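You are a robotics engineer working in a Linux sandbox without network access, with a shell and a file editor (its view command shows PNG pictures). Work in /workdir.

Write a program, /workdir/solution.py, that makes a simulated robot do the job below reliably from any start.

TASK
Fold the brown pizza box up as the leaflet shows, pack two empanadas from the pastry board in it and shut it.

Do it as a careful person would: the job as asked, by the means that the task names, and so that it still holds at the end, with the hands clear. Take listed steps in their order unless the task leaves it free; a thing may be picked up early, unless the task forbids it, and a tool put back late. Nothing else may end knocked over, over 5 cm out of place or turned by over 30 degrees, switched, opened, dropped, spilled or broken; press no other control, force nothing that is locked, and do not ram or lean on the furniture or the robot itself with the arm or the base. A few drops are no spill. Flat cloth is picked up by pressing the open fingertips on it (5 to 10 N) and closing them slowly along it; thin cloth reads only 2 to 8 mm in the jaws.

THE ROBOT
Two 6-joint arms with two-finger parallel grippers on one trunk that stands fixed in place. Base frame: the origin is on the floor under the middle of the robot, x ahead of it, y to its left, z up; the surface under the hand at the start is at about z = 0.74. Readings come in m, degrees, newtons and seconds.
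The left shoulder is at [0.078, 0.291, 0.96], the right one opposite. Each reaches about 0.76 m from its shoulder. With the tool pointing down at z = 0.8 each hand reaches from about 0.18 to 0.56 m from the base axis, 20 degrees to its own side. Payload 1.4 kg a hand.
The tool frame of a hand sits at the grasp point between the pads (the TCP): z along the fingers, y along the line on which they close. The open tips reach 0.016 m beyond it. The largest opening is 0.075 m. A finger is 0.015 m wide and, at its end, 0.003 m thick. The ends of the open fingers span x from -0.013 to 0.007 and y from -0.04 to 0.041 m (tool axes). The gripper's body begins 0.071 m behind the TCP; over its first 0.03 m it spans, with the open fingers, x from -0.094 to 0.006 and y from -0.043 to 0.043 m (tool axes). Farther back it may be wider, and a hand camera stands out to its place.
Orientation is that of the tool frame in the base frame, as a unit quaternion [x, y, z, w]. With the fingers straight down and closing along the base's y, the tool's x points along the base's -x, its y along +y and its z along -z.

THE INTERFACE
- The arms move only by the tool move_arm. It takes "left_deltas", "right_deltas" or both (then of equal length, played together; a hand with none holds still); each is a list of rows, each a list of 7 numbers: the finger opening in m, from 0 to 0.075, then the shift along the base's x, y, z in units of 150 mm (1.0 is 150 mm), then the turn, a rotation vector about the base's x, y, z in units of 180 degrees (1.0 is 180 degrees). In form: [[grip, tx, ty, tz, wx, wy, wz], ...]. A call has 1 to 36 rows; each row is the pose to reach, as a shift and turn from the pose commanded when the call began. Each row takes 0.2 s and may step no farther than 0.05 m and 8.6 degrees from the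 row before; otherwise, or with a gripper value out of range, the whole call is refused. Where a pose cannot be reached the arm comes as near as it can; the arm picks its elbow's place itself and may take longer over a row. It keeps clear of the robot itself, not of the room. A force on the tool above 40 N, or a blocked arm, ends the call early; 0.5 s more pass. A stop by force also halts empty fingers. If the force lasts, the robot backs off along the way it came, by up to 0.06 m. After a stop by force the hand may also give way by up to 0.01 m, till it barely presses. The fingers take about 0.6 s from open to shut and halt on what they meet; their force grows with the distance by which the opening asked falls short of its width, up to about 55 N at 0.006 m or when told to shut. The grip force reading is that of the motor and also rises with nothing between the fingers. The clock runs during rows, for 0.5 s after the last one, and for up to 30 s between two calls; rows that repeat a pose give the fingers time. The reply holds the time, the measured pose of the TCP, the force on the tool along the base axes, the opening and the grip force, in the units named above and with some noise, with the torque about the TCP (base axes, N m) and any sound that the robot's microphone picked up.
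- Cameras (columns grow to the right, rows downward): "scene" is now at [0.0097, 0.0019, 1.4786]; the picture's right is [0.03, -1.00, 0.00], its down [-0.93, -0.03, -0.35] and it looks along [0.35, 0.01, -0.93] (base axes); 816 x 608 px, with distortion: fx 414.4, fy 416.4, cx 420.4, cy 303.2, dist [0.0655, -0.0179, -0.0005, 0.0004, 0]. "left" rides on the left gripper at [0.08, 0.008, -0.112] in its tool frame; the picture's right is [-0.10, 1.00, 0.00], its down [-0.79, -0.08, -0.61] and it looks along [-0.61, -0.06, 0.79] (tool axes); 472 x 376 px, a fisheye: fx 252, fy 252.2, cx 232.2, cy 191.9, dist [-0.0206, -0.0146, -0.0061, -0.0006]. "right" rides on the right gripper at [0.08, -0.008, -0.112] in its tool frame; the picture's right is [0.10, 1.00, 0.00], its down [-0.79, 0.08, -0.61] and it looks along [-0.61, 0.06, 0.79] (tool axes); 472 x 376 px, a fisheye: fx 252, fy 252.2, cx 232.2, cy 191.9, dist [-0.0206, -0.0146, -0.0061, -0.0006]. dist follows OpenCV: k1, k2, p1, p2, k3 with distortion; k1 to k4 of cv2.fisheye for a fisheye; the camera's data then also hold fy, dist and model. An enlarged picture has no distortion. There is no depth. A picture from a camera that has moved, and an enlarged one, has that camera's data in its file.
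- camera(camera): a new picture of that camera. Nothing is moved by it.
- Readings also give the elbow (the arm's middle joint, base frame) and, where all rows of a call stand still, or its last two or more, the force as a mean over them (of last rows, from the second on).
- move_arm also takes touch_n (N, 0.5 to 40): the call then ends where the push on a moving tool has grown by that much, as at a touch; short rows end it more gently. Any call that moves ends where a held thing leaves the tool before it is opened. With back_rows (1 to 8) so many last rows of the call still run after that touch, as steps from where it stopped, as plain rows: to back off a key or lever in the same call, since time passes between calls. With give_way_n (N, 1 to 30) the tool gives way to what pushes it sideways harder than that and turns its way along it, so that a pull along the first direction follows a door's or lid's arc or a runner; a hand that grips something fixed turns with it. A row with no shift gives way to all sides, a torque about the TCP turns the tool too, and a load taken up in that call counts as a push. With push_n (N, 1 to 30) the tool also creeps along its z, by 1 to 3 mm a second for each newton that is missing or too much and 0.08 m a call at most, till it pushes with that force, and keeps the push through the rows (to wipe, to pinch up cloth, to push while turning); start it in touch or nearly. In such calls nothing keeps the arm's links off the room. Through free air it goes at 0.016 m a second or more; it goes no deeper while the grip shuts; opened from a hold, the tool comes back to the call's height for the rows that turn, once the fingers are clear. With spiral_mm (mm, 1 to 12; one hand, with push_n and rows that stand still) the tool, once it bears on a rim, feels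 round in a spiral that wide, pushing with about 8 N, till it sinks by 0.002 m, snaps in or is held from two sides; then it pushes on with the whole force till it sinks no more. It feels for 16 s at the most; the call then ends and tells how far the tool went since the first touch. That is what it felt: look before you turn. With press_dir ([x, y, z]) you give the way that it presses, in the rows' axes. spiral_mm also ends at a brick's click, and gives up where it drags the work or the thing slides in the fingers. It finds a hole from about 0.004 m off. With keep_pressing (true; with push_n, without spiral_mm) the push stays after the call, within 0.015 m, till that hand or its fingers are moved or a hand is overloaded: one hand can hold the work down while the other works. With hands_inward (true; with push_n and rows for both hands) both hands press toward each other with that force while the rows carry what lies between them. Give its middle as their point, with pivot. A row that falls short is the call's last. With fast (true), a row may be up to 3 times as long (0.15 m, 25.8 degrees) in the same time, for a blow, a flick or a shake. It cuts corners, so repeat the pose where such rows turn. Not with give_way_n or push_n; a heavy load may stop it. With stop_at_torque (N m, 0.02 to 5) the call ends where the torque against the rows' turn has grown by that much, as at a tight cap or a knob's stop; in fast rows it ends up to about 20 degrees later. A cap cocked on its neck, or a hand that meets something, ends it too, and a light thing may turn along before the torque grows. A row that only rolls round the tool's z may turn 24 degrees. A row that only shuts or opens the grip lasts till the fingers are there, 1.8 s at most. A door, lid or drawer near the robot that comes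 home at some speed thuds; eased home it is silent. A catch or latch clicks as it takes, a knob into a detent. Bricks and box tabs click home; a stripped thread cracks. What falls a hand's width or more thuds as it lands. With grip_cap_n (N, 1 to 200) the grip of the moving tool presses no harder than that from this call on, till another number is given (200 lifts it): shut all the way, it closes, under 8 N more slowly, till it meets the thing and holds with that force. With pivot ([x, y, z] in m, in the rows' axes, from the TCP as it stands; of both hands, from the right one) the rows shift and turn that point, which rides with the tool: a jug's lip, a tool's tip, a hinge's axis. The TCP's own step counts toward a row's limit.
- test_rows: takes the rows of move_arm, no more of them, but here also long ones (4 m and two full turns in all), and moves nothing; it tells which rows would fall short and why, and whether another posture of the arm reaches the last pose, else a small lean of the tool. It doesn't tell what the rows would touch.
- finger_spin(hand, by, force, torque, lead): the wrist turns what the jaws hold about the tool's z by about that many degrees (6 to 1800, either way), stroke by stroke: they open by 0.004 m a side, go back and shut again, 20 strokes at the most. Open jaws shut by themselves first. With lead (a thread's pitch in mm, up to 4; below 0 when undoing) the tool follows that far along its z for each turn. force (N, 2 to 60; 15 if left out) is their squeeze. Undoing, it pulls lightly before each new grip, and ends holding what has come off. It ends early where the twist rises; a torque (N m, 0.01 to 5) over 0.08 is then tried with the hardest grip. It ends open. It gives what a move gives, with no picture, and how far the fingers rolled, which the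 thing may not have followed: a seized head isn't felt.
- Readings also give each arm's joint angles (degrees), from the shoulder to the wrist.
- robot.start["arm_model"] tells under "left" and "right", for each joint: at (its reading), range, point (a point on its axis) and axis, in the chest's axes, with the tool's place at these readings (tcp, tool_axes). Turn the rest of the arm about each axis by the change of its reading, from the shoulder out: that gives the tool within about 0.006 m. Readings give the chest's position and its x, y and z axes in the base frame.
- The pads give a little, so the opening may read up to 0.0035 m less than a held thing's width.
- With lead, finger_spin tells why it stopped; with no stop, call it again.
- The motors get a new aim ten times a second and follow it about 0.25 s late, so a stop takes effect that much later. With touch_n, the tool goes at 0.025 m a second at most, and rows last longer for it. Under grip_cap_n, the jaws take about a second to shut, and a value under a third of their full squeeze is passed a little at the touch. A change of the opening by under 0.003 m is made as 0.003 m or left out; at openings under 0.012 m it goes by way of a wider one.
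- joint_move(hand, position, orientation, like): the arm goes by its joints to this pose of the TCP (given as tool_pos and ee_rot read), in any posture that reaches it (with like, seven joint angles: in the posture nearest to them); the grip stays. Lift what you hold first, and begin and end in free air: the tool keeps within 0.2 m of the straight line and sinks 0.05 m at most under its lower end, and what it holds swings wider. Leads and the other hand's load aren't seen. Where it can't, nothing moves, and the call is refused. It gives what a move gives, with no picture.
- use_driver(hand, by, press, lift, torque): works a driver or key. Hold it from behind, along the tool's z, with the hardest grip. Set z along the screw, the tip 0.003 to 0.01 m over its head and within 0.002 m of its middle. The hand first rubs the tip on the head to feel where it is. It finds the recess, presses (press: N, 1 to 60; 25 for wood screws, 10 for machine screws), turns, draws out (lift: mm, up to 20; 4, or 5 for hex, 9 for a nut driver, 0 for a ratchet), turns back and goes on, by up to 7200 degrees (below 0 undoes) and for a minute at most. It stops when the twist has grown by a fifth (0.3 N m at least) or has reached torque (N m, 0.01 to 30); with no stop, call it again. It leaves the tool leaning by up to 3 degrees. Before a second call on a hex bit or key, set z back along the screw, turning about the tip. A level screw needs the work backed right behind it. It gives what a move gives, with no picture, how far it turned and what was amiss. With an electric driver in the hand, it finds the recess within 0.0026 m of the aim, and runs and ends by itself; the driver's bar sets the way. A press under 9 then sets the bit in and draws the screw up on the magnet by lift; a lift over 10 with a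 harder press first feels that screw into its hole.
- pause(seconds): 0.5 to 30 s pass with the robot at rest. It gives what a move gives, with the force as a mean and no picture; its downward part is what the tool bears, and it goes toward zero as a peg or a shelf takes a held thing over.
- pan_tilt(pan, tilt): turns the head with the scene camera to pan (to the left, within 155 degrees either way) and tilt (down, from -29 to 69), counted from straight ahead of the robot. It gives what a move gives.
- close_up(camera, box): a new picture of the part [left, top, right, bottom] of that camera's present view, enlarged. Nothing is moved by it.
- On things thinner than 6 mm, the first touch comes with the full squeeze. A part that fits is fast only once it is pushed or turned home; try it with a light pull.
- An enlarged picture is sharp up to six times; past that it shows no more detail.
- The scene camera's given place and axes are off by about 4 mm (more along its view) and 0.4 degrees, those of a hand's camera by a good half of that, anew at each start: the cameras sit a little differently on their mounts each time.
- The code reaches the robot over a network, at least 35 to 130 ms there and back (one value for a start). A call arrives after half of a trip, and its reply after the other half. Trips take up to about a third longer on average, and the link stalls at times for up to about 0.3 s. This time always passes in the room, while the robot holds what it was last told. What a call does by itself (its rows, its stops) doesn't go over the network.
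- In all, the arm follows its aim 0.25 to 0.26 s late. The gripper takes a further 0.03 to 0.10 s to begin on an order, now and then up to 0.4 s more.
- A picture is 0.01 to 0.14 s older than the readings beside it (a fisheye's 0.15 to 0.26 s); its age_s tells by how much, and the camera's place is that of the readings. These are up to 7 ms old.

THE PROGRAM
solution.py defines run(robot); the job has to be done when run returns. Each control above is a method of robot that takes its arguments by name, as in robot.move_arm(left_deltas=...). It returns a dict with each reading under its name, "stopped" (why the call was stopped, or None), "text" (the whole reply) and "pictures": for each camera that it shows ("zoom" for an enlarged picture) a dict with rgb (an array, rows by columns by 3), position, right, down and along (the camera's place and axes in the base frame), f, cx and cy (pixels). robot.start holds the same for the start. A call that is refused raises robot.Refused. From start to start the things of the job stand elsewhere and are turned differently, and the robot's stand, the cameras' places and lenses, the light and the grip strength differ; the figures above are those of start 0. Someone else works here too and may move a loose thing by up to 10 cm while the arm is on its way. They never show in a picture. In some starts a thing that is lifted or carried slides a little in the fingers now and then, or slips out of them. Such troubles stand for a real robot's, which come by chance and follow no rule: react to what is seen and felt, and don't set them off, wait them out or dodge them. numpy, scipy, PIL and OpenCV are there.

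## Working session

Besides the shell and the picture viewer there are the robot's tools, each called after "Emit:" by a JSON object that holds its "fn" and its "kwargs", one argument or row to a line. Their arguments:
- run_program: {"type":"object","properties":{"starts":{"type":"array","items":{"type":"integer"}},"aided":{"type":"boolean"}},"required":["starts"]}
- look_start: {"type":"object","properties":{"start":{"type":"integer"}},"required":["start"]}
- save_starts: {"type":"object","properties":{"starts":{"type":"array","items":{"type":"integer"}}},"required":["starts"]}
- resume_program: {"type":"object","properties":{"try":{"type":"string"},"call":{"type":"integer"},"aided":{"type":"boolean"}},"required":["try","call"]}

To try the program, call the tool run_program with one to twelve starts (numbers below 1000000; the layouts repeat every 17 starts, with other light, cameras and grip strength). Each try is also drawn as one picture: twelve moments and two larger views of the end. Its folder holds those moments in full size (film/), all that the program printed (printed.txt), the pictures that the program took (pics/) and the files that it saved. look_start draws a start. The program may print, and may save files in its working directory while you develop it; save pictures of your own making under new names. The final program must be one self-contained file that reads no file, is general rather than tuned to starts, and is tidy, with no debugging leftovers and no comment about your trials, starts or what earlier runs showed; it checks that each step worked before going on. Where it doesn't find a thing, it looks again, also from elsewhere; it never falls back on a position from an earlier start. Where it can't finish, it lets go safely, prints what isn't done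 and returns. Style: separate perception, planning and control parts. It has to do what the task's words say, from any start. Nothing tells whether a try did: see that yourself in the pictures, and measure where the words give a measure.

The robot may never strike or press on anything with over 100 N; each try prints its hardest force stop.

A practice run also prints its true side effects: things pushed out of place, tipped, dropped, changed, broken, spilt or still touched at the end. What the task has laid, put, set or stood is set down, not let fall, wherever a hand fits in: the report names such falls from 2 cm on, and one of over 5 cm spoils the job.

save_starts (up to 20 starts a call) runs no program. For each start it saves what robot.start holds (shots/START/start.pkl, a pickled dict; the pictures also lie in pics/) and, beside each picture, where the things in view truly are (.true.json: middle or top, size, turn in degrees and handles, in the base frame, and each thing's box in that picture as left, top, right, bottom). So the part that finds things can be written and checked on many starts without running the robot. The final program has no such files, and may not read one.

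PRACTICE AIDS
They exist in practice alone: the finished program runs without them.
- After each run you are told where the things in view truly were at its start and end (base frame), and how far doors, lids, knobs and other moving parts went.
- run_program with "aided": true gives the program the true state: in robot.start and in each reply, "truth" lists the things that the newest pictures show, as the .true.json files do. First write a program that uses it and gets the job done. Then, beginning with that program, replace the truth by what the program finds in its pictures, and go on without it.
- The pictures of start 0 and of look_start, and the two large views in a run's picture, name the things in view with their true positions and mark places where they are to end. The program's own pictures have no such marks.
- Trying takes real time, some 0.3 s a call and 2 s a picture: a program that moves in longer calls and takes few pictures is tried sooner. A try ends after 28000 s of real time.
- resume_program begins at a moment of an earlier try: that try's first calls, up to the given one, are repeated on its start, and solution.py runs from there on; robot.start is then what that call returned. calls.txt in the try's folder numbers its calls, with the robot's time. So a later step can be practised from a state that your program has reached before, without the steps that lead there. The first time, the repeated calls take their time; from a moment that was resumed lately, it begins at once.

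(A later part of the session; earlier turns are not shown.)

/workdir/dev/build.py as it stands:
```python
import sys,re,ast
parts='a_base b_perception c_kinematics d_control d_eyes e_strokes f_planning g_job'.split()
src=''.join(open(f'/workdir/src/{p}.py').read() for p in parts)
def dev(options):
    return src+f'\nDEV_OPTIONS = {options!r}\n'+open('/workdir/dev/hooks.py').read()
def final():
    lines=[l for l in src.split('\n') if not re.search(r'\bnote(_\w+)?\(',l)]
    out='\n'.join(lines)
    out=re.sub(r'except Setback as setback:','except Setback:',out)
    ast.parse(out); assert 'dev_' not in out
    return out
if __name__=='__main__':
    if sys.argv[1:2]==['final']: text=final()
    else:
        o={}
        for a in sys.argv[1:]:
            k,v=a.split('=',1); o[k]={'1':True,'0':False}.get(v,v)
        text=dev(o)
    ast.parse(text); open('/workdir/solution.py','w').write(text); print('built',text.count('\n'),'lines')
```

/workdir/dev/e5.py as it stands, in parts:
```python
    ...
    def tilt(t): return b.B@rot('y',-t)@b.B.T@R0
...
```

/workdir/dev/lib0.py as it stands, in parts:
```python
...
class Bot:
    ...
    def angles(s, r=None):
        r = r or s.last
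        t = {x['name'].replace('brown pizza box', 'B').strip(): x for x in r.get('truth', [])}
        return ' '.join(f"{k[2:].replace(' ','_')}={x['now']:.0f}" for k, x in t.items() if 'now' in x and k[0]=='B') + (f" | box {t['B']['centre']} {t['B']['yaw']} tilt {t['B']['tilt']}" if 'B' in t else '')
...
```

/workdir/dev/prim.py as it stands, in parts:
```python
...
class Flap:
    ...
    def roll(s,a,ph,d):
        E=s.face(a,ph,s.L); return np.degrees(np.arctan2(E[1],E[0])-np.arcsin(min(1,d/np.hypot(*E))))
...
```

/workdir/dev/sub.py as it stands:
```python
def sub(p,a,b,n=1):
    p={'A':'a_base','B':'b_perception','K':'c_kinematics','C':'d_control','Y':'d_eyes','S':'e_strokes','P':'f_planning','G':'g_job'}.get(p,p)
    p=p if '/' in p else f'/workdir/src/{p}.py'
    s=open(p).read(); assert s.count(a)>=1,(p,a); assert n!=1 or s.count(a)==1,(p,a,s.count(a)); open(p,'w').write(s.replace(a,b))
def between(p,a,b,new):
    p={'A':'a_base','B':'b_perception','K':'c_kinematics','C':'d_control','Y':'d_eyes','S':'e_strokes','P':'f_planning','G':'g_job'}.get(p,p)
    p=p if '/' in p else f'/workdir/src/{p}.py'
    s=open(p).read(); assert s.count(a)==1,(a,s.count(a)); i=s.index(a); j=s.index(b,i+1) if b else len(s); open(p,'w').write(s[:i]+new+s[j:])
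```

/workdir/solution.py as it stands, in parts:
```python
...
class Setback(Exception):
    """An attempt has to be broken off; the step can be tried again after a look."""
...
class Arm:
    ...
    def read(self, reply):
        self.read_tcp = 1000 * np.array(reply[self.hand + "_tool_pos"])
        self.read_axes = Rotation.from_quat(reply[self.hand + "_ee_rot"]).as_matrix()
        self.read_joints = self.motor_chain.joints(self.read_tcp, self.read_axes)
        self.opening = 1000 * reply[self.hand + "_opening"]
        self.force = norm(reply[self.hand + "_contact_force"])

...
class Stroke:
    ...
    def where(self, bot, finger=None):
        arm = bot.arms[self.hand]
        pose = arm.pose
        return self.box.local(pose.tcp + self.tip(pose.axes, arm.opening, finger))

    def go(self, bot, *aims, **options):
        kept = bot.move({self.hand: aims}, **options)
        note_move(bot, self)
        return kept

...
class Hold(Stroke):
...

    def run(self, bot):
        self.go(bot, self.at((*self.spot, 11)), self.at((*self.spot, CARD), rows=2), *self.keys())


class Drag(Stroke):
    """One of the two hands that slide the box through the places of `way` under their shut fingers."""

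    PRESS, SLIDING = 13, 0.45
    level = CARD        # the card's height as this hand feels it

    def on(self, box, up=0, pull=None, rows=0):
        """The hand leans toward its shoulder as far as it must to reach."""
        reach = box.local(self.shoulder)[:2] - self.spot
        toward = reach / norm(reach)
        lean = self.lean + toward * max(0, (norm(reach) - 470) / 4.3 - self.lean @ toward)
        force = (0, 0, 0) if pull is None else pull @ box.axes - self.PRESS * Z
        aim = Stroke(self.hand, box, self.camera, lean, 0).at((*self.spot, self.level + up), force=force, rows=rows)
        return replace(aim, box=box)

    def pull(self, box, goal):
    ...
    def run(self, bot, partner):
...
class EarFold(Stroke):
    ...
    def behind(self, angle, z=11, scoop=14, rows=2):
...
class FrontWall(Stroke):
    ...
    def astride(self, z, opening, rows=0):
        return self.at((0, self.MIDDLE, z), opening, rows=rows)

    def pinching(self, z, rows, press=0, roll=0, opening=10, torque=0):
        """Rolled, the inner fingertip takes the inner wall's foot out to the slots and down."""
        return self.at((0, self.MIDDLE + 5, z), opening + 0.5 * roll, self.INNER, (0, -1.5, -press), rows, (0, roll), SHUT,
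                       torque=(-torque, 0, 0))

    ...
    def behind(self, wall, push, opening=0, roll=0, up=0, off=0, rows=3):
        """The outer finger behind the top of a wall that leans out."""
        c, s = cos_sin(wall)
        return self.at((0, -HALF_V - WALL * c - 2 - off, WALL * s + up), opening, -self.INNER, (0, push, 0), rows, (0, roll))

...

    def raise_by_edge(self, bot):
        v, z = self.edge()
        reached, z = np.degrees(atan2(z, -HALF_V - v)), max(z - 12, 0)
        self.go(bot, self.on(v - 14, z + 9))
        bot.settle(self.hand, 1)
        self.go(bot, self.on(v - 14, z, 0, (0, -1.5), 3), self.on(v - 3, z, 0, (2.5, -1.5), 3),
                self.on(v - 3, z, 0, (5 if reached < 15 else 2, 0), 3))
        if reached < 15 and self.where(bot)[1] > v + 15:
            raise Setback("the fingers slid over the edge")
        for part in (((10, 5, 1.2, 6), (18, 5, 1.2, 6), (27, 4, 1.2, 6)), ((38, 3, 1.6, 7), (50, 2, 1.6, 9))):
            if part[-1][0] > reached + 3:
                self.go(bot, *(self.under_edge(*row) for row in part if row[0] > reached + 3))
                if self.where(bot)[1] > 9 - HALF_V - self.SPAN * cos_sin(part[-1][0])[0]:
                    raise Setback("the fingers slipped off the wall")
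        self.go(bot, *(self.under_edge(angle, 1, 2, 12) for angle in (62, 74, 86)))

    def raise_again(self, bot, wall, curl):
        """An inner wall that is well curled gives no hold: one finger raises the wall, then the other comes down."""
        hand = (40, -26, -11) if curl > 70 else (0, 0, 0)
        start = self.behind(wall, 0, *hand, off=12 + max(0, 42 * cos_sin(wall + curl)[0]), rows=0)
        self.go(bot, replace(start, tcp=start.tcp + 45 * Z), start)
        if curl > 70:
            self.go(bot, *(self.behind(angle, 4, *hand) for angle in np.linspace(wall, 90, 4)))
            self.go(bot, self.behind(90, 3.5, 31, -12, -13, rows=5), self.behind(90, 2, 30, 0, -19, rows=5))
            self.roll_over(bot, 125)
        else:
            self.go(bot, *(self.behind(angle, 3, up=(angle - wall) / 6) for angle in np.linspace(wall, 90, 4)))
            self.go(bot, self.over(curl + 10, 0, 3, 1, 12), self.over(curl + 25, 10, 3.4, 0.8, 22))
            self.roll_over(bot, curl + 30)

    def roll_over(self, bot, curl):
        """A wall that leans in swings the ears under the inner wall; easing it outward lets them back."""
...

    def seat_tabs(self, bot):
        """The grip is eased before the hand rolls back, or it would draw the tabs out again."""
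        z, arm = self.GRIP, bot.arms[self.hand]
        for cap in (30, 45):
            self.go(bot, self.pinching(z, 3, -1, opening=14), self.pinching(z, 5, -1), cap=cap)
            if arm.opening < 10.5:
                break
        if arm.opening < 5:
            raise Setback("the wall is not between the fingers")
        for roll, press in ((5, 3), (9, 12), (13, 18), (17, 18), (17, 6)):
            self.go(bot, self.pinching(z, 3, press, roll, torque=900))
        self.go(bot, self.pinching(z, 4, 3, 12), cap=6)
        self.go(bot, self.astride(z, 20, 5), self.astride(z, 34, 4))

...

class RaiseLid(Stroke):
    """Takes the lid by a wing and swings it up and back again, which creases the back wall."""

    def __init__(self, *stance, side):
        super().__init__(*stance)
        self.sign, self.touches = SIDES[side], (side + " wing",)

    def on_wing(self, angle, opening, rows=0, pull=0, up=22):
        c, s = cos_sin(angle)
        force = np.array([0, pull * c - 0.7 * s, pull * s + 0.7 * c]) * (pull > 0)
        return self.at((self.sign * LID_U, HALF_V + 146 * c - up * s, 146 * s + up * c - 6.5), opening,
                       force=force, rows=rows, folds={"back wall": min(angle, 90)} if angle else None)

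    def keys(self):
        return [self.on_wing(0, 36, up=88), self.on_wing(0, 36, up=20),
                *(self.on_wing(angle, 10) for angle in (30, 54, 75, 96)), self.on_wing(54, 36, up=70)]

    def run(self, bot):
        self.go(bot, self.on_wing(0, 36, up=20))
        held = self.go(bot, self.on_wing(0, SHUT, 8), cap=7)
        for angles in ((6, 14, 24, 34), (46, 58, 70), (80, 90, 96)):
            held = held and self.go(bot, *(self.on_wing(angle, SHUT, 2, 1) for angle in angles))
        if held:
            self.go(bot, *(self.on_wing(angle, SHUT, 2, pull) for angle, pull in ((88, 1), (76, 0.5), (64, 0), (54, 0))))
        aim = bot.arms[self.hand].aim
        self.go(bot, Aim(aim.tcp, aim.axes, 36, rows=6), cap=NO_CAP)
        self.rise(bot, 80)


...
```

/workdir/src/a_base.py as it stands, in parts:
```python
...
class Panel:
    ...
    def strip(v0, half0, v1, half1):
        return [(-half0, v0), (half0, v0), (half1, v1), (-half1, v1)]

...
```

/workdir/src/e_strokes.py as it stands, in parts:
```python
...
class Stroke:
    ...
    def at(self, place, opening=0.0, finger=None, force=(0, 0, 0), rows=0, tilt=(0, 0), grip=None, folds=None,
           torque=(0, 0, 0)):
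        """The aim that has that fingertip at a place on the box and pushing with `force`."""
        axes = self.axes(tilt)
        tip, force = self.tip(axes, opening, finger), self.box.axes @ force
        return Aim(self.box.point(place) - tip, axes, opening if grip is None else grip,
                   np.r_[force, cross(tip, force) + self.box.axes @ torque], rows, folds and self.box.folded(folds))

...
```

```bash
cd /workdir; for s in 52 53 54 57 59; do echo == $s; grep -n "strokes (FrontWall" runs/084_start$s/log.txt | cut -c1-120; grep "FrontWall r\|click" runs/084_start$s/log.txt | grep -B7 -A2 -m1 click | sed 's/FrontWall r//; s/  */ /g' | cut -c1-150; done; echo == 51;  grep "FrontWall\|click" runs/084_start51/log.txt | sed 's/FrontWall r//; s/  */ /g' | cut -c1-150 | sed -n '1p;13,26p'
```

```text
== 52
170:426 548s strokes (FrontWall(right, 180, [-25.   0.]), Hold(left, 135, [ 0. 25.]))
369 467s STEP fold the front wall over and click its tabs in box [372.8 176.8 18.5] FBE=88 FFE=86 FS=84 NBE=90 NFE=90 NS=82 TRUE FBE=86 FFE=88 FS=83 N
389 495s STEP fold the front wall over and click its tabs in box [373.1 178.8 18.6] FBE=88 FFE=86 FS=84 IW=0 NBE=90 NFE=90 NS=82 WT=0 TRUE FBE=86 FFE=
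398 512s SETBACK fold the front wall over and click its tabs in the fingers missed the edge
== 53
176:438 563s strokes (FrontWall(right, 180, [-12.   0.]), Hold(left, 135, [ 0. 25.]))
420 537s STEP fold the front wall over and click its tabs in box [397.8 62.5 -4.6] FBE=84 FFE=88 FS=90 NBE=92 NFE=88 NS=84 TRUE FBE=82 FFE=89 FS=90 NB
438 563s STEP fold the front wall over and click its tabs in box [397.8 59.5 -4.6] FBE=84 FFE=88 FS=90 IW=5 NBE=92 NFE=88 NS=84 TRUE FBE=82 FFE=89 FS=
448 575s tip [ 2.5 -181.7 10.1] goal [ 0 -182 9] F [0 0 0] R3 o0 |400,52,-4
== 54
207:484 672s strokes (FrontWall(right, 180, [-25.   0.]), Hold(left, 135, [ 0. 25.]))
464 643s STEP fold the front wall over and click its tabs in box [372.5 155.2 -4.5] FBE=87 FFE=90 FS=88 NBE=91 NFE=90 NS=84 TRUE FBE=86 FFE=89 FS=87 N
484 672s STEP fold the front wall over and click its tabs in box [373. 156.8 -4.5] FBE=87 FFE=90 FS=88 IW=5 NBE=91 NFE=90 NS=84 TRUE FBE=86 FFE=89 FS=
494 686s tip [ 0.3 -181.8 10.1] goal [ 0 -182 9] F [0 0 0] R3 o0 |375,158,-4
== 57
250:576 824s strokes (FrontWall(right, 180, [-25.   0.]), Hold(left, 135, [ 0. 25.]))
538 767s STEP fold the front wall over and click its tabs in box [431.7 147.3 5.1] FBE=88 FFE=90 FS=88 NBE=92 NFE=92 NS=84 TRUE FBE=88 FFE=89 FS=88 NB
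560 797s STEP fold the front wall over and click its tabs in box [432.9 150.5 5.1] FBE=88 FFE=90 FS=88 W=0 NBE=92 NFE=92 NS=84 WT=1 TRUE FBE=87 FFE=89
576 824s STEP fold the front wall over and click its tabs in box [433.4 146.8 5.1] FBE=88 FFE=90 FS=88 W=1 IW=4 NBE=92 NFE=92 NS=84 TRUE FBE=87 FFE=89
== 59
230:543 776s strokes (FrontWall(right, 180, [-25.   0.]), Hold(left, 135, [ 0. 25.]))
486 693s STEP fold the front wall over and click its tabs in box [438. 210.2 -15.2] FBE=88 FFE=87 FS=86 NBE=92 NFE=86 NS=85 TRUE FBE=88 FFE=87 FS=85 N
506 720s STEP fold the front wall over and click its tabs in box [437.8 205.2 -15.8] FBE=88 FFE=87 FS=86 W=1 NBE=92 NFE=86 NS=85 WT=2 TRUE FBE=88 FFE=
526 751s STEP fold the front wall over and click its tabs in box [437. 201.8 -15.8] FBE=88 FFE=87 FS=86 W=2 IW=7 NBE=92 NFE=86 NS=85 WT=2 TRUE FBE=88 
== 51
600 939s STEP fold the front wall over and click its tabs in box [313.5 209.5 25.4] FBE=90 FFE=87 FS=84 NBE=90 NFE=90 NS=89 TRUE FBE=89 FFE=88 FS=83 N
668 1020s tip [ 2. -65.2 55.2] goal [ 0 -71 57] F [ 0 -1 -4] R7 o46 IW=13 WT=65 |324,200,25
670 1021s tip [ 1.2 -67.6 50.3] goal [ 0 -70 51] F [ 0 1 -4] R6 o52 IW=15 NFE=90 WT=71 |324,200,25
672 1022s tip [ 0.3 -67.4 43.4] goal [ 0 -68 43] F [ 0 1 -5] R8 o52 W=90 IW=26 WT=74 |324,200,25
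674 1024s tip [ 0.1 -66.6 29.6] goal [ 0 -66 33] F [ 0 -1 -5] R8 o45 FBE=67 W=91 WT=98 |324,200,25
676 1026s tip [ 1.6 -67.3 18. ] goal [ 0 -68 14] F [ 0 -4 -1] R8 o26 IW=56 |324,200,25
678 1028s tip [ 1.4 -67.2 17.8] goal [ 0 -73 14] F [ 0 -2 1] R10 o19 W=89 IW=64 WT=94 |324,200,25
680 1030s tip [ 0.9 -67.9 18.3] goal [ 0 -73 14] F [ 0 -2 1] R12 o15 IW=86 WT=80 |324,200,25
682 1032s tip [ 2.7 -71.5 20.9] goal [ 0 -74 15] F [ 0 -2 -3] R12 o9 FBE=66 W=91 IW=109 WT=71 |324,200,25
684 1033s tip [ 3.2 -72.4 22.8] goal [ 0 -75 15] F [ 0 -2 -12] R18 o11 IW=105 WT=75 |324,200,25
686 1035s TEXT heard: click, click
686 1035s tip [ 3.3 -72.7 24.2] goal [ 0 -76 16] F [ 0 -2 -18] R25 o12 IW=100 WT=80 |324,200,25
688 1037s tip [ 2.2 -72.1 19.9] goal [ 0 -73 14] F [ 0 -2 0] R13 o8 W=90 IW=110 WT=71 |324,200,25
690 1039s tip [ 1.7 -72.1 19. ] goal [ 0 -73 14] F [0 0 0] R7 o35 IW=108 WT=70 |324,200,25
692 1042s tip [ -0.2 -69.2 59.3] goal [ 0 -72 60] F [0 0 0] R12 o0 |324,200,25
```

```bash
cd /workdir; cat > dev/st.py <<'E'
import sys,re,glob
for f in sorted(glob.glob(f'/workdir/runs/{sys.argv[1]}/log.txt')):
    ang={}; out=[]; on=False
    for l in open(f):
        for k,v in re.findall(r' (W|WT|IW)=(-?\d+)',l.split('TRUE')[-1]): ang[k]=int(v)
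        if 'strokes (FrontWall' in l: out.append('\n'+f.split('/')[3]+' '+l.split()[0]+' '+re.sub(r'[ .]+',' ',l.split('FrontWall')[1].strip())+'\n'); on=False
        elif 'FrontWall r tip' in l:
            t,g,F=[list(map(float,x.split())) for x in re.findall(r'\[([^\]]*)\]',l)[:3]]
            on=on or (ang.get('WT',0)+ang.get('IW',0)>125 and ang.get('W',0)>80)
            if on:
                o=re.search(r' o(\d+)',l).group(1); tl=re.search(r'tilt([\d.]+)',l); r=re.search(r'roll(-?\d+)',l)
                out.append(f"[v{t[1]:.0f} z{t[2]:.0f} F{F[2]:.0f} o{o}{' r'+r.group(1) if r and abs(int(r.group(1)))>2 else ''} {ang.get('WT',0)}/{ang.get('IW',0)}{' T'+tl.group(1)[:1] if tl else ''}]")
        elif 'heard' in l and 'click' in l: out.append('CLICK%d'%l.count('click'))
    print(' '.join(out))
E
python3 dev/st.py '084_start5[2-9]' | cut -c1-420
```

```text
084_start52 426 (right, 180, [-25 0 ]), Hold(left, 135, [ 0 25 ]))
 [v-72 z15 F-1 o26 68/94] [v-74 z12 F1 o9 68/112] [v-73 z18 F-3 o9 70/110 T2] [v-72 z13 F-12 o12 75/105] CLICK2 [v-72 z13 F-18 o13 80/101] [v-74 z12 F0 o9 78/102] [v-75 z11 F0 o34 77/102] [v-70 z57 F0 o0 77/102] [v-72 z48 F-15 o0 77/102] [v-72 z81 F0 o0 77/102]

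084_start53 438 (right, 180, [-12 0 ]), Hold(left, 135, [ 0 25 ]))
 [v-70 z18 F-1 o26 98/57] [v-72 z19 F1 o9 71/109] [v-73 z19 F-3 o9 76/104] CLICK2 [v-73 z19 F-12 o11 83/98] [v-74 z19 F-18 o13 90/90] [v-73 z17 F0 o9 90/90] [v-73 z16 F0 o34 89/90] [v-69 z62 F0 o0 89/90] [v-74 z46 F-15 o0 89/90] [v-74 z86 F0 o0 89/90]

084_start54 484 (right, 180, [-25 0 ]), Hold(left, 135, [ 0 25 ]))
 [v-67 z18 F-1 o26 98/57] [v-68 z18 F1 o14 75/94 T1] [v-71 z16 F1 o9 71/110] [v-70 z20 F-3 o9 73/107 T1] CLICK2 [v-72 z18 F-12 o11 81/100] [v-72 z19 F-18 o13 88/93] [v-71 z16 F0 o9 80/100] [v-72 z13 F0 o34 80/98] [v-71 z58 F0 o0 80/98] [v-77 z46 F-15 o0 80/98] [v-72 z86 F0 o0 80/98]

084_start55 478 (right, 180, [-12 0 ]), Hold(left, 135, [ 0 25 ]))
 [v-68 z18 F-1 o26 98/57] [v-68 z21 F1 o14 79/89 T1] [v-72 z18 F1 o9 73/107] [v-71 z21 F-3 o9 75/105 T1] CLICK2 [v-72 z19 F-12 o10 80/100] [v-73 z19 F-18 o12 88/93] [v-72 z17 F0 o9 85/96] [v-74 z16 F0 o34 84/95] [v-70 z60 F0 o0 84/95] [v-73 z47 F-15 o0 84/95] [v-71 z86 F0 o0 84/95]

084_start56 509 (right, 180, [-12 0 ]), Hold(left, 135, [ 0 25 ]))
 [v-70 z17 F-1 o27 98/59] [v-70 z22 F1 o12 72/102 T2] [v-72 z18 F1 o8 72/109] [v-71 z23 F-3 o9 74/107 T2] CLICK2 [v-72 z19 F-12 o11 81/100] [v-72 z19 F-18 o13 88/93] [v-73 z18 F0 o9 80/100] [v-74 z16 F0 o34 80/98] [v-68 z60 F0 o0 80/98] [v-73 z47 F-15 o0 80/98] [v-73 z85 F0 o0 80/98]

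084_start57 576 (right, 180, [-25 0 ]), Hold(left, 135, [ 0 25 ]))
 [v-67 z19 F-1 o26 98/55] [v-70 z22 F1 o13 74/96 T1] [v-73 z19 F1 o9 72/108] [v-70 z23 F-3 o9 75/105 T2] CLICK2 [v-69 z20 F-12 o11 82/99] [v-69 z20 F-18 o12 88/93] [v-72 z20 F0 o9 79/102] [v-73 z16 F0 o34 79/100] [v-70 z59 F0 o0 79/100] [v-75 z46 F-15 o0 79/100] [v-72 z85 F0 o0 79/100]

084_start58 467 (right, 180, [-25 0 ]), Hold(left, 135, [ 0 25 ]))
 [v-69 z13 F-1 o26 97/61] [v-73 z13 F1 o9 71/109] [v-73 z17 F-3 o9 75/105 T2] CLICK2 [v-75 z14 F-12 o12 81/100] [v-76 z15 F-18 o14 84/97] [v-73 z11 F0 o9 82/98] [v-75 z10 F0 o34 82/97] [v-74 z56 F0 o0 82/97] [v-105 z3 F-15 o0 82/97] [v-72 z86 F0 o0 82/97]

084_start59 543 (right, 180, [-25 0 ]), Hold(left, 135, [ 0 25 ]))
 [v-71 z14 F-1 o26 90/72] [v-72 z14 F1 o9 71/109] [v-72 z17 F-3 o9 75/106 T1] CLICK2 [v-73 z15 F-12 o12 80/100] [v-73 z15 F-18 o14 82/98] [v-73 z14 F0 o9 82/99] [v-73 z12 F0 o34 81/98] [v-72 z57 F0 o0 81/98] [v-104 z3 F-15 o0 81/98] [v-72 z87 F0 o0 81/98]
```

```bash
cd /workdir; cat dev/sub.py; python3 - <<'E'
exec(open('/workdir/dev/sub.py').read())
between('S','''    def run(self, bot):
        clicks, (wall, *curls)''','''    def raise_by_edge''','''    def run(self, bot):
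        wall, *curls = (self.box.angles[name] for name in self.touches)
        if wall + sum(curls) < 60:
            self.raise_by_edge(bot)
            self.roll_over(bot, 0)
        elif wall < 80 or sum(curls) < 160:
            self.raise_again(bot, wall, sum(curls))
        else:
            self.go(bot, self.astride(70, 46), self.astride(27, 46))
        clicks = bot.clicks + 2
        for attempt in range(3):
            if attempt or not 11 < self.where(bot)[2] < 23:
                self.slide_down(bot)
            self.seat_tabs(bot, clicks)
            if bot.clicks >= clicks:
                break
        self.go(bot, self.astride(20, 44, 3), self.astride(90, 44))

''')
sub('S','''            self.go(bot, self.behind(90, 3.5, 31, -12, -13, rows=5), self.behind(90, 2, 30, 0, -19, rows=5))
            self.roll_over(bot, 125)
''','''            self.go(bot, self.behind(90, 3.5, 31, -12, -13, rows=5), self.behind(90, 2, 30, 0, -19, rows=5))
''')
between('S','''    def seat_tabs(self, bot):''','''class RaiseLid''','''    def slide_down(self, bot):
        """Takes the doubled wall lightly near its top and slides down to where it is to be pinched."""
        self.go(bot, self.astride(27, 24), speed=40)
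        self.go(bot, self.pinching(27, 8), cap=12)
        for press in (4, 8, 13, 18):
            self.go(bot, self.pinching(self.GRIP + 2, 3, press))
            if self.where(bot)[2] < self.GRIP + 4:
                break

    def seat_tabs(self, bot, clicks):
        """Rolls a step past the clicks; the grip is eased before the hand rolls back, or it would draw the tabs out."""
        z, arm = self.GRIP, bot.arms[self.hand]
        for cap in (30, 45):
            self.go(bot, self.pinching(z, 3, -1, opening=14), self.pinching(z, 5, -1), cap=cap)
            if arm.opening < 10.5:
                break
        if arm.opening < 5:
            raise Setback("the wall is not between the fingers")
        rolled = 0
        with suppress(NoWay):
            for roll, press in ((5, 3), (9, 12), (13, 18), (17, 18), (21, 18), (25, 18)):
                seated = bot.clicks >= clicks
                self.go(bot, self.pinching(z, 3, press, roll, torque=900))
                rolled = roll
                if seated:
                    break
        self.go(bot, self.pinching(z, 3, 6, rolled, torque=900))
        self.go(bot, self.pinching(z, 4, 3, 0.7 * rolled), cap=6)
        self.go(bot, self.astride(z, 20, 5), self.astride(z, 34, 4))


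''')
E
python3 dev/build.py resume=/workdir/runs/091_start51/ck_781.pkl stop=wing "do=job.steps[0].tries=1"; grep -n "DEV_OPTIONS =" solution.py
```

```text
def sub(p,a,b,n=1):
    p={'A':'a_base','B':'b_perception','K':'c_kinematics','C':'d_control','Y':'d_eyes','S':'e_strokes','P':'f_planning','G':'g_job'}.get(p,p)
    p=p if '/' in p else f'/workdir/src/{p}.py'
    s=open(p).read(); assert s.count(a)>=1,(p,a); assert n!=1 or s.count(a)==1,(p,a,s.count(a)); open(p,'w').write(s.replace(a,b))
def between(p,a,b,new):
    p={'A':'a_base','B':'b_perception','K':'c_kinematics','C':'d_control','Y':'d_eyes','S':'e_strokes','P':'f_planning','G':'g_job'}.get(p,p)
    p=p if '/' in p else f'/workdir/src/{p}.py'
    s=open(p).read(); assert s.count(a)==1,(a,s.count(a)); i=s.index(a); j=s.index(b,i+1) if b else len(s); open(p,'w').write(s[:i]+new+s[j:])
built 2888 lines
2708:DEV_OPTIONS = {'resume': '/workdir/runs/091_start51/ck_781.pkl', 'stop': 'wing', 'do': 'job.steps[0].tries=1'}
```

Emit:
{"fn": "resume_program", "kwargs": {
  "try": "091_start51",
  "call": 781,
  "aided": true
}}

```text
start 51: the program ran to its end; ended at 1260 s after 124 calls; force stops 0; side effects: none; picture: runs/094_start51/film.png
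truly, at the start (base frame, m): brown pizza box middle [0.261, 0.141, 0.741], turned -39.0 degrees; empanada middle [0.296, -0.126, 0.769], turned -121.0 degrees; brown pizza box inside top [0.262, 0.142, 0.743], turned -39.0 degrees; empanada middle [0.372, -0.18, 0.769], turned -133.0 degrees; pastry board middle [0.334, -0.153, 0.747], turned -126.0 degrees; brown pizza box back wall middle [0.323, 0.217, 0.741], turned to -0.0 degrees (shut 90.0, open 0.0); brown pizza box right back ear middle [0.403, 0.152, 0.741], turned to 0.0 degrees (shut 90.0, open 0.0); brown pizza box lid middle [0.381, 0.29, 0.741], turned to 0.0 degrees (shut 90.0, open 0.0); rusty sieve middle [0.42, -0.33, 0.786], turned -90.0 degrees; brown pizza box right lid wing middle [0.456, 0.233, 0.741], turned to 0.0 degrees (shut 90.0, open 0.0); brown pizza box right side middle [0.342, 0.076, 0.741], turned to 0.0 degrees (shut 90.0, open 0.0); brown pizza box left back ear middle [0.242, 0.281, 0.741], turned to 0.0 degrees (shut 90.0, open 0.0); brown pizza box left lid wing middle [0.31, 0.35, 0.741], turned to 0.0 degrees (shut 90.0, open 0.0); brown pizza box left side middle [0.181, 0.205, 0.741], turned to 0.0 degrees (shut 90.0, open 0.0); brown pizza box right front ear middle [0.279, -0.002, 0.741], turned to -0.0 degrees (shut 90.0, open 0.0); brown pizza box lid flap middle [0.437, 0.359, 0.741], turned to 0.0 degrees (shut 90.0, open 0.0)
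truly, at the end (base frame, m): brown pizza box middle [0.33, 0.191, 0.742], turned 28.0 degrees; empanada middle [0.296, -0.126, 0.769], turned -121.0 degrees; brown pizza box inside top [0.329, 0.193, 0.743], turned 28.0 degrees; empanada middle [0.372, -0.18, 0.769], turned -133.0 degrees; new sieve middle [0.31, -0.41, 0.786], turned -90.0 degrees; ring nut middle [0.21, -0.44, 0.75], turned 180.0 degrees; brown pizza box lid flap middle [0.198, 0.438, 0.742], turned to 0.2 degrees (shut 90.0, open 0.0); brown pizza box right lid wing middle [0.321, 0.406, 0.742], turned to 0.1 degrees (shut 90.0, open 0.0); brown pizza box lid middle [0.24, 0.36, 0.742], turned to 0.0 degrees (shut 90.0, open 0.0); rusty sieve middle [0.42, -0.33, 0.786], turned -90.0 degrees; brown pizza box right back ear middle [0.346, 0.285, 0.764], turned to 85.0 degrees (shut 90.0, open 0.0); brown pizza box left lid wing middle [0.156, 0.318, 0.742], turned to 0.1 degrees (shut 90.0, open 0.0); brown pizza box back wall middle [0.284, 0.278, 0.742], turned to -0.0 degrees (shut 90.0, open 0.0); brown pizza box left back ear middle [0.245, 0.229, 0.763], turned to 87.7 degrees (shut 90.0, open 0.0); brown pizza box right side middle [0.403, 0.23, 0.763], turned to 88.5 degrees (shut 90.0, open 0.0); brown pizza box left side middle [0.258, 0.152, 0.763], turned to 89.3 degrees (shut 90.0, open 0.0)
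truly, parts that move: brown pizza box back wall turns from 90 (shut) to 0 (open) degrees: -0 at the start, -0 to 3.4 on the way, -0 at the end; brown pizza box right back ear turns from 90 (shut) to 0 (open) degrees: 0 at the start, 0 to 85 on the way, 85 at the end; brown pizza box lid turns from 90 (shut) to 0 (open) degrees: 0 at the start, -0.4 to 0.1 on the way, 0 at the end; brown pizza box right lid wing turns from 90 (shut) to 0 (open) degrees: 0 at the start, 0 to 0.1 on the way, 0.1 at the end; brown pizza box right side turns from 90 (shut) to 0 (open) degrees: 0 at the start, 0 to 89 on the way, 88.5 at the end; brown pizza box left back ear turns from 90 (shut) to 0 (open) degrees: 0 at the start, 0 to 87.8 on the way, 87.7 at the end; brown pizza box left lid wing turns from 90 (shut) to 0 (open) degrees: 0 at the start, 0 to 0.1 on the way, 0.1 at the end; brown pizza box left side turns from 90 (shut) to 0 (open) degrees: 0 at the start, 0 to 89.9 on the way, 89.3 at the end
gave up could not fold the front wall over and click its tabs in
```

```bash
cd /workdir; python3 dev/st.py '094*'; tail -4 runs/094_start51/log.txt | cut -c1-250
```

```text
094_start51 786 (right, 180, [-25 0 ]), Hold(left, 135, [15 25 ]))
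 [v-64 z28 F0 o29 42/92] [v-70 z30 F0 o23 46/100] [v-74 z29 F0 o9 54/122] [v-74 z28 F-4 o8 56/122] [v-75 z29 F-8 o8 58/121] [v-75 z30 F-13 o8 59/121] [v-76 z29 F-18 o8 60/120] [v-74 z27 F1 o8 60/120] [v-75 z28 F-3 o9 r5 60/120] [v-77 z30 F-12 o11 r9 62/117] [v-79 z30 F-18 o12 r14 62/117] [v-79 z30 F-18 o13 r17 62/117] [v-79 z30 F-18 o15 r21 62/117] [v-79 z30 F-18 o16 r24 62/117] [v-78 z29 F-6 o16 r24 62/117] [v-77 z22 F-3 o15 r15 60/119] [v-66 z21 F0 o34 46/94] [v-70 z28 F0 o22 47/104 T2] [v-73 z29 F0 o10 54/122 T2] [v-75 z23 F-4 o9 57/121] [v-75 z24 F-8 o9 59/120] [v-76 z15 F-13 o9 60/120] [v-74 z10 F1 o8 60/120] [v-74 z18 F-3 o9 r4 61/119 T3] [v-75 z14 F-12 o11 r7 62/117] [v-77 z14 F-18 o14 r11 64/116] [v-77 z15 F-18 o16 r14 65/115] [v-78 z14 F-18 o19 r19 65/115] [v-79 z14 F-18 o22 r23 65/115] [v-79 z12 F-6 o22 r23 64/115] [v-78 z15 F0 o16 r15 60/119 T3] [v-66 z20 F0 o34 46/95 T1] [v-69 z30 F0 o22 48/105 T3] [v-73 z30 F0 o10 54/122 T3] [v-75 z21 F-4 o9 58/120] [v-76 z22 F-8 o9 59/120] [v-76 z16 F-13 o9 60/119] [v-74 z12 F1 o9 60/119 T1] [v-74 z19 F-3 o9 r4 61/119 T2] [v-76 z15 F-12 o11 r8 64/116] [v-77 z16 F-18 o13 r11 66/114] [v-77 z16 F-18 o16 r15 67/113] [v-78 z16 F-18 o18 r18 67/113] [v-79 z15 F-18 o22 r23 67/113] [v-78 z13 F-6 o22 r22 67/113] [v-78 z17 F-3 o16 r15 61/119 T3] [v-67 z17 F0 o35 46/96] [v-73 z93 F0 o44 35/71]
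903 1260s PIN left [-0.3  0.7 -3.7]
905 1260s LOOK [328.6 197.2  28.1] W:50/? WT:52/? IW:56/? err[-1.4  6.2  0.1]
905 1260s GAVE UP could not fold the front wall over and click its tabs in
905 1260s END TRUE FBE=85 FFE=88 FS=88 W=52 IW=71 NBE=88 NFE=89 NS=89 WT=35 |330,191,28
```

```bash
cd /workdir; python3 - <<'E'
exec(open('/workdir/dev/sub.py').read())
sub('S','''        for attempt in range(3):
            if attempt or not 11 < self.where(bot)[2] < 23:
                self.slide_down(bot)
            self.seat_tabs(bot, clicks)
''','''        for attempt, squeeze in enumerate((30, 52, 52)):
            if attempt or not 11 < self.where(bot)[2] < 23:
                self.slide_down(bot)
            self.seat_tabs(bot, clicks, squeeze)
''')
between('S','''    def slide_down(self, bot):''','''class RaiseLid''','''    def slide_down(self, bot):
        """Takes the doubled wall loosely near its top and slides down to where it is to be pinched."""
        self.go(bot, self.astride(27, 24), speed=40)
        self.go(bot, self.astride(27, 13, 5), cap=12)
        for press in (2, 6, 10, 15):
            self.go(bot, self.at((0, self.MIDDLE, self.GRIP + 2), 13, force=(0, 0, -press), rows=3))
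            if self.where(bot)[2] < self.GRIP + 4:
                break

    def seat_tabs(self, bot, clicks, squeeze):
        """Rolls a step past the clicks; the grip is eased before the hand rolls back, or it would draw the tabs out."""
        z, arm = self.GRIP, bot.arms[self.hand]
        for cap in (squeeze, max(squeeze, 45)):
            self.go(bot, self.pinching(z, 3, -1, opening=14), self.pinching(z, 5, -1), cap=cap)
            if arm.opening < 10.5:
                break
        if arm.opening < 5:
            raise Setback("the wall is not between the fingers")
        rolled = 0
        with suppress(NoWay):
            for roll, press in ((5, 3), (9, 12), (13, 18), (17, 22), (21, 24), (25, 24)):
                seated = bot.clicks >= clicks
                self.go(bot, self.pinching(z, 3, press, roll, torque=30 * squeeze))
                rolled = roll
                if seated:
                    break
        self.go(bot, self.pinching(z, 3, 6, rolled, torque=30 * squeeze))
        self.go(bot, self.pinching(z, 4, 3, 0.7 * rolled), cap=6)
        self.go(bot, self.astride(z, 20, 5), self.astride(z, 34, 4))


''')
E
python3 dev/build.py resume=/workdir/runs/091_start51/ck_781.pkl stop=wing "do=job.steps[0].tries=1"
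```

```text
built 2888 lines
```

Emit:
{"fn": "resume_program", "kwargs": {
  "try": "091_start51",
  "call": 781,
  "aided": true
}}

```text
start 51: the program ran to its end; ended at 1251 s after 118 calls; force stops 0; side effects: none; picture: runs/095_start51/film.png
truly, at the start (base frame, m): brown pizza box middle [0.261, 0.141, 0.741], turned -39.0 degrees; empanada middle [0.296, -0.126, 0.769], turned -121.0 degrees; brown pizza box inside top [0.262, 0.142, 0.743], turned -39.0 degrees; empanada middle [0.372, -0.18, 0.769], turned -133.0 degrees; pastry board middle [0.334, -0.153, 0.747], turned -126.0 degrees; brown pizza box back wall middle [0.323, 0.217, 0.741], turned to -0.0 degrees (shut 90.0, open 0.0); brown pizza box right back ear middle [0.403, 0.152, 0.741], turned to 0.0 degrees (shut 90.0, open 0.0); brown pizza box lid middle [0.381, 0.29, 0.741], turned to 0.0 degrees (shut 90.0, open 0.0); rusty sieve middle [0.42, -0.33, 0.786], turned -90.0 degrees; brown pizza box right lid wing middle [0.456, 0.233, 0.741], turned to 0.0 degrees (shut 90.0, open 0.0); brown pizza box right side middle [0.342, 0.076, 0.741], turned to 0.0 degrees (shut 90.0, open 0.0); brown pizza box left back ear middle [0.242, 0.281, 0.741], turned to 0.0 degrees (shut 90.0, open 0.0); brown pizza box left lid wing middle [0.31, 0.35, 0.741], turned to 0.0 degrees (shut 90.0, open 0.0); brown pizza box left side middle [0.181, 0.205, 0.741], turned to 0.0 degrees (shut 90.0, open 0.0); brown pizza box right front ear middle [0.279, -0.002, 0.741], turned to -0.0 degrees (shut 90.0, open 0.0); brown pizza box lid flap middle [0.437, 0.359, 0.741], turned to 0.0 degrees (shut 90.0, open 0.0)
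truly, at the end (base frame, m): brown pizza box middle [0.335, 0.193, 0.742], turned 28.0 degrees; empanada middle [0.296, -0.126, 0.769], turned -121.0 degrees; brown pizza box inside top [0.334, 0.195, 0.743], turned 28.0 degrees; empanada middle [0.372, -0.18, 0.769], turned -133.0 degrees; new sieve middle [0.31, -0.41, 0.786], turned -90.0 degrees; ring nut middle [0.21, -0.44, 0.75], turned 180.0 degrees; brown pizza box lid flap middle [0.203, 0.44, 0.742], turned to 0.2 degrees (shut 90.0, open 0.0); brown pizza box right lid wing middle [0.325, 0.408, 0.742], turned to 0.1 degrees (shut 90.0, open 0.0); brown pizza box lid middle [0.244, 0.362, 0.742], turned to 0.0 degrees (shut 90.0, open 0.0); rusty sieve middle [0.42, -0.33, 0.786], turned -90.0 degrees; brown pizza box right back ear middle [0.348, 0.293, 0.763], turned to 69.4 degrees (shut 90.0, open 0.0); brown pizza box left lid wing middle [0.161, 0.32, 0.742], turned to 0.1 degrees (shut 90.0, open 0.0); brown pizza box back wall middle [0.288, 0.28, 0.742], turned to -0.0 degrees (shut 90.0, open 0.0); brown pizza box left back ear middle [0.249, 0.232, 0.763], turned to 87.7 degrees (shut 90.0, open 0.0); brown pizza box right side middle [0.407, 0.232, 0.763], turned to 88.8 degrees (shut 90.0, open 0.0); brown pizza box left side middle [0.262, 0.155, 0.763], turned to 89.4 degrees (shut 90.0, open 0.0)
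truly, parts that move: brown pizza box back wall turns from 90 (shut) to 0 (open) degrees: -0 at the start, -0 to 3.9 on the way, -0 at the end; brown pizza box right back ear turns from 90 (shut) to 0 (open) degrees: 0 at the start, 0 to 72.1 on the way, 69.4 at the end; brown pizza box lid turns from 90 (shut) to 0 (open) degrees: 0 at the start, -0.4 to 0.1 on the way, 0 at the end; brown pizza box right lid wing turns from 90 (shut) to 0 (open) degrees: 0 at the start, 0 to 0.1 on the way, 0.1 at the end; brown pizza box right side turns from 90 (shut) to 0 (open) degrees: 0 at the start, 0 to 92.1 on the way, 88.8 at the end; brown pizza box left back ear turns from 90 (shut) to 0 (open) degrees: 0 at the start, 0 to 87.8 on the way, 87.7 at the end; brown pizza box left lid wing turns from 90 (shut) to 0 (open) degrees: 0 at the start, 0 to 0.1 on the way, 0.1 at the end; brown pizza box left side turns from 90 (shut) to 0 (open) degrees: 0 at the start, 0 to 90 on the way, 89.4 at the end
gave up could not fold the front wall over and click its tabs in
```

```bash
cd /workdir; python3 dev/st.py '095*'; tail -3 runs/095_start51/log.txt | cut -c1-250
```

```text
095_start51 786 (right, 180, [-25 0 ]), Hold(left, 135, [15 25 ]))
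 [v-62 z29 F0 o29 43/90] [v-69 z30 F0 o23 46/100] [v-71 z30 F0 o12 50/118] [v-71 z21 F-2 o12 54/119] [v-71 z7 F-6 o12 56/120] [v-73 z3 F1 o8 58/121] [v-73 z13 F-3 o9 r4 60/120 T3] [v-73 z7 F-12 o11 r7 60/119] [v-74 z9 F-18 o13 r10 60/119] [v-75 z10 F-22 o15 r13 60/119] [v-77 z9 F-24 o17 r16 60/119] [v-76 z8 F-6 o18 r17 60/120] [v-75 z11 F0 o16 r13 60/120 T2] [v-64 z18 F0 o35 42/98 T1] [v-64 z26 F0 o28 34/114 T4] [v-66 z26 F0 o22 44/113 T4] [v-69 z14 F0 o13 52/120] [v-73 z14 F1 o8 58/121] [v-74 z20 F-3 o9 r5 60/120 T2] [v-74 z18 F-12 o11 r8 63/117] [v-75 z19 F-18 o13 r11 66/114] [v-76 z16 F-22 o14 r14 67/113] [v-76 z18 F-24 o17 r18 67/113] [v-76 z17 F-6 o17 r18 67/113] [v-75 z13 F0 o16 r13 61/118] [v-66 z23 F0 o34 49/92] [v-68 z30 F0 o23 49/99 T1] [v-70 z29 F0 o14 52/113 T1] [v-72 z20 F0 o12 57/116] [v-73 z19 F1 o8 59/120] [v-74 z24 F-3 o9 r5 61/119 T1] [v-76 z24 F-12 o11 r8 68/112] [v-76 z24 F-18 o12 r12 69/111] [v-77 z21 F-22 o14 r15 72/108] [v-77 z23 F-24 o16 r19 72/108] [v-76 z23 F-6 o16 r19 72/108] [v-75 z21 F-3 o14 r13 64/116] [v-67 z22 F0 o34 52/91] [v-73 z91 F0 o44 38/72]
899 1251s LOOK [332.9 199.5  28.1] W:50/? WT:48/? IW:65/? err[-2.1  6.5  0.1]
899 1251s GAVE UP could not fold the front wall over and click its tabs in
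899 1251s END TRUE FBE=69 FFE=88 FS=89 W=52 IW=72 NBE=88 NFE=88 NS=89 WT=38 |335,193,28
```

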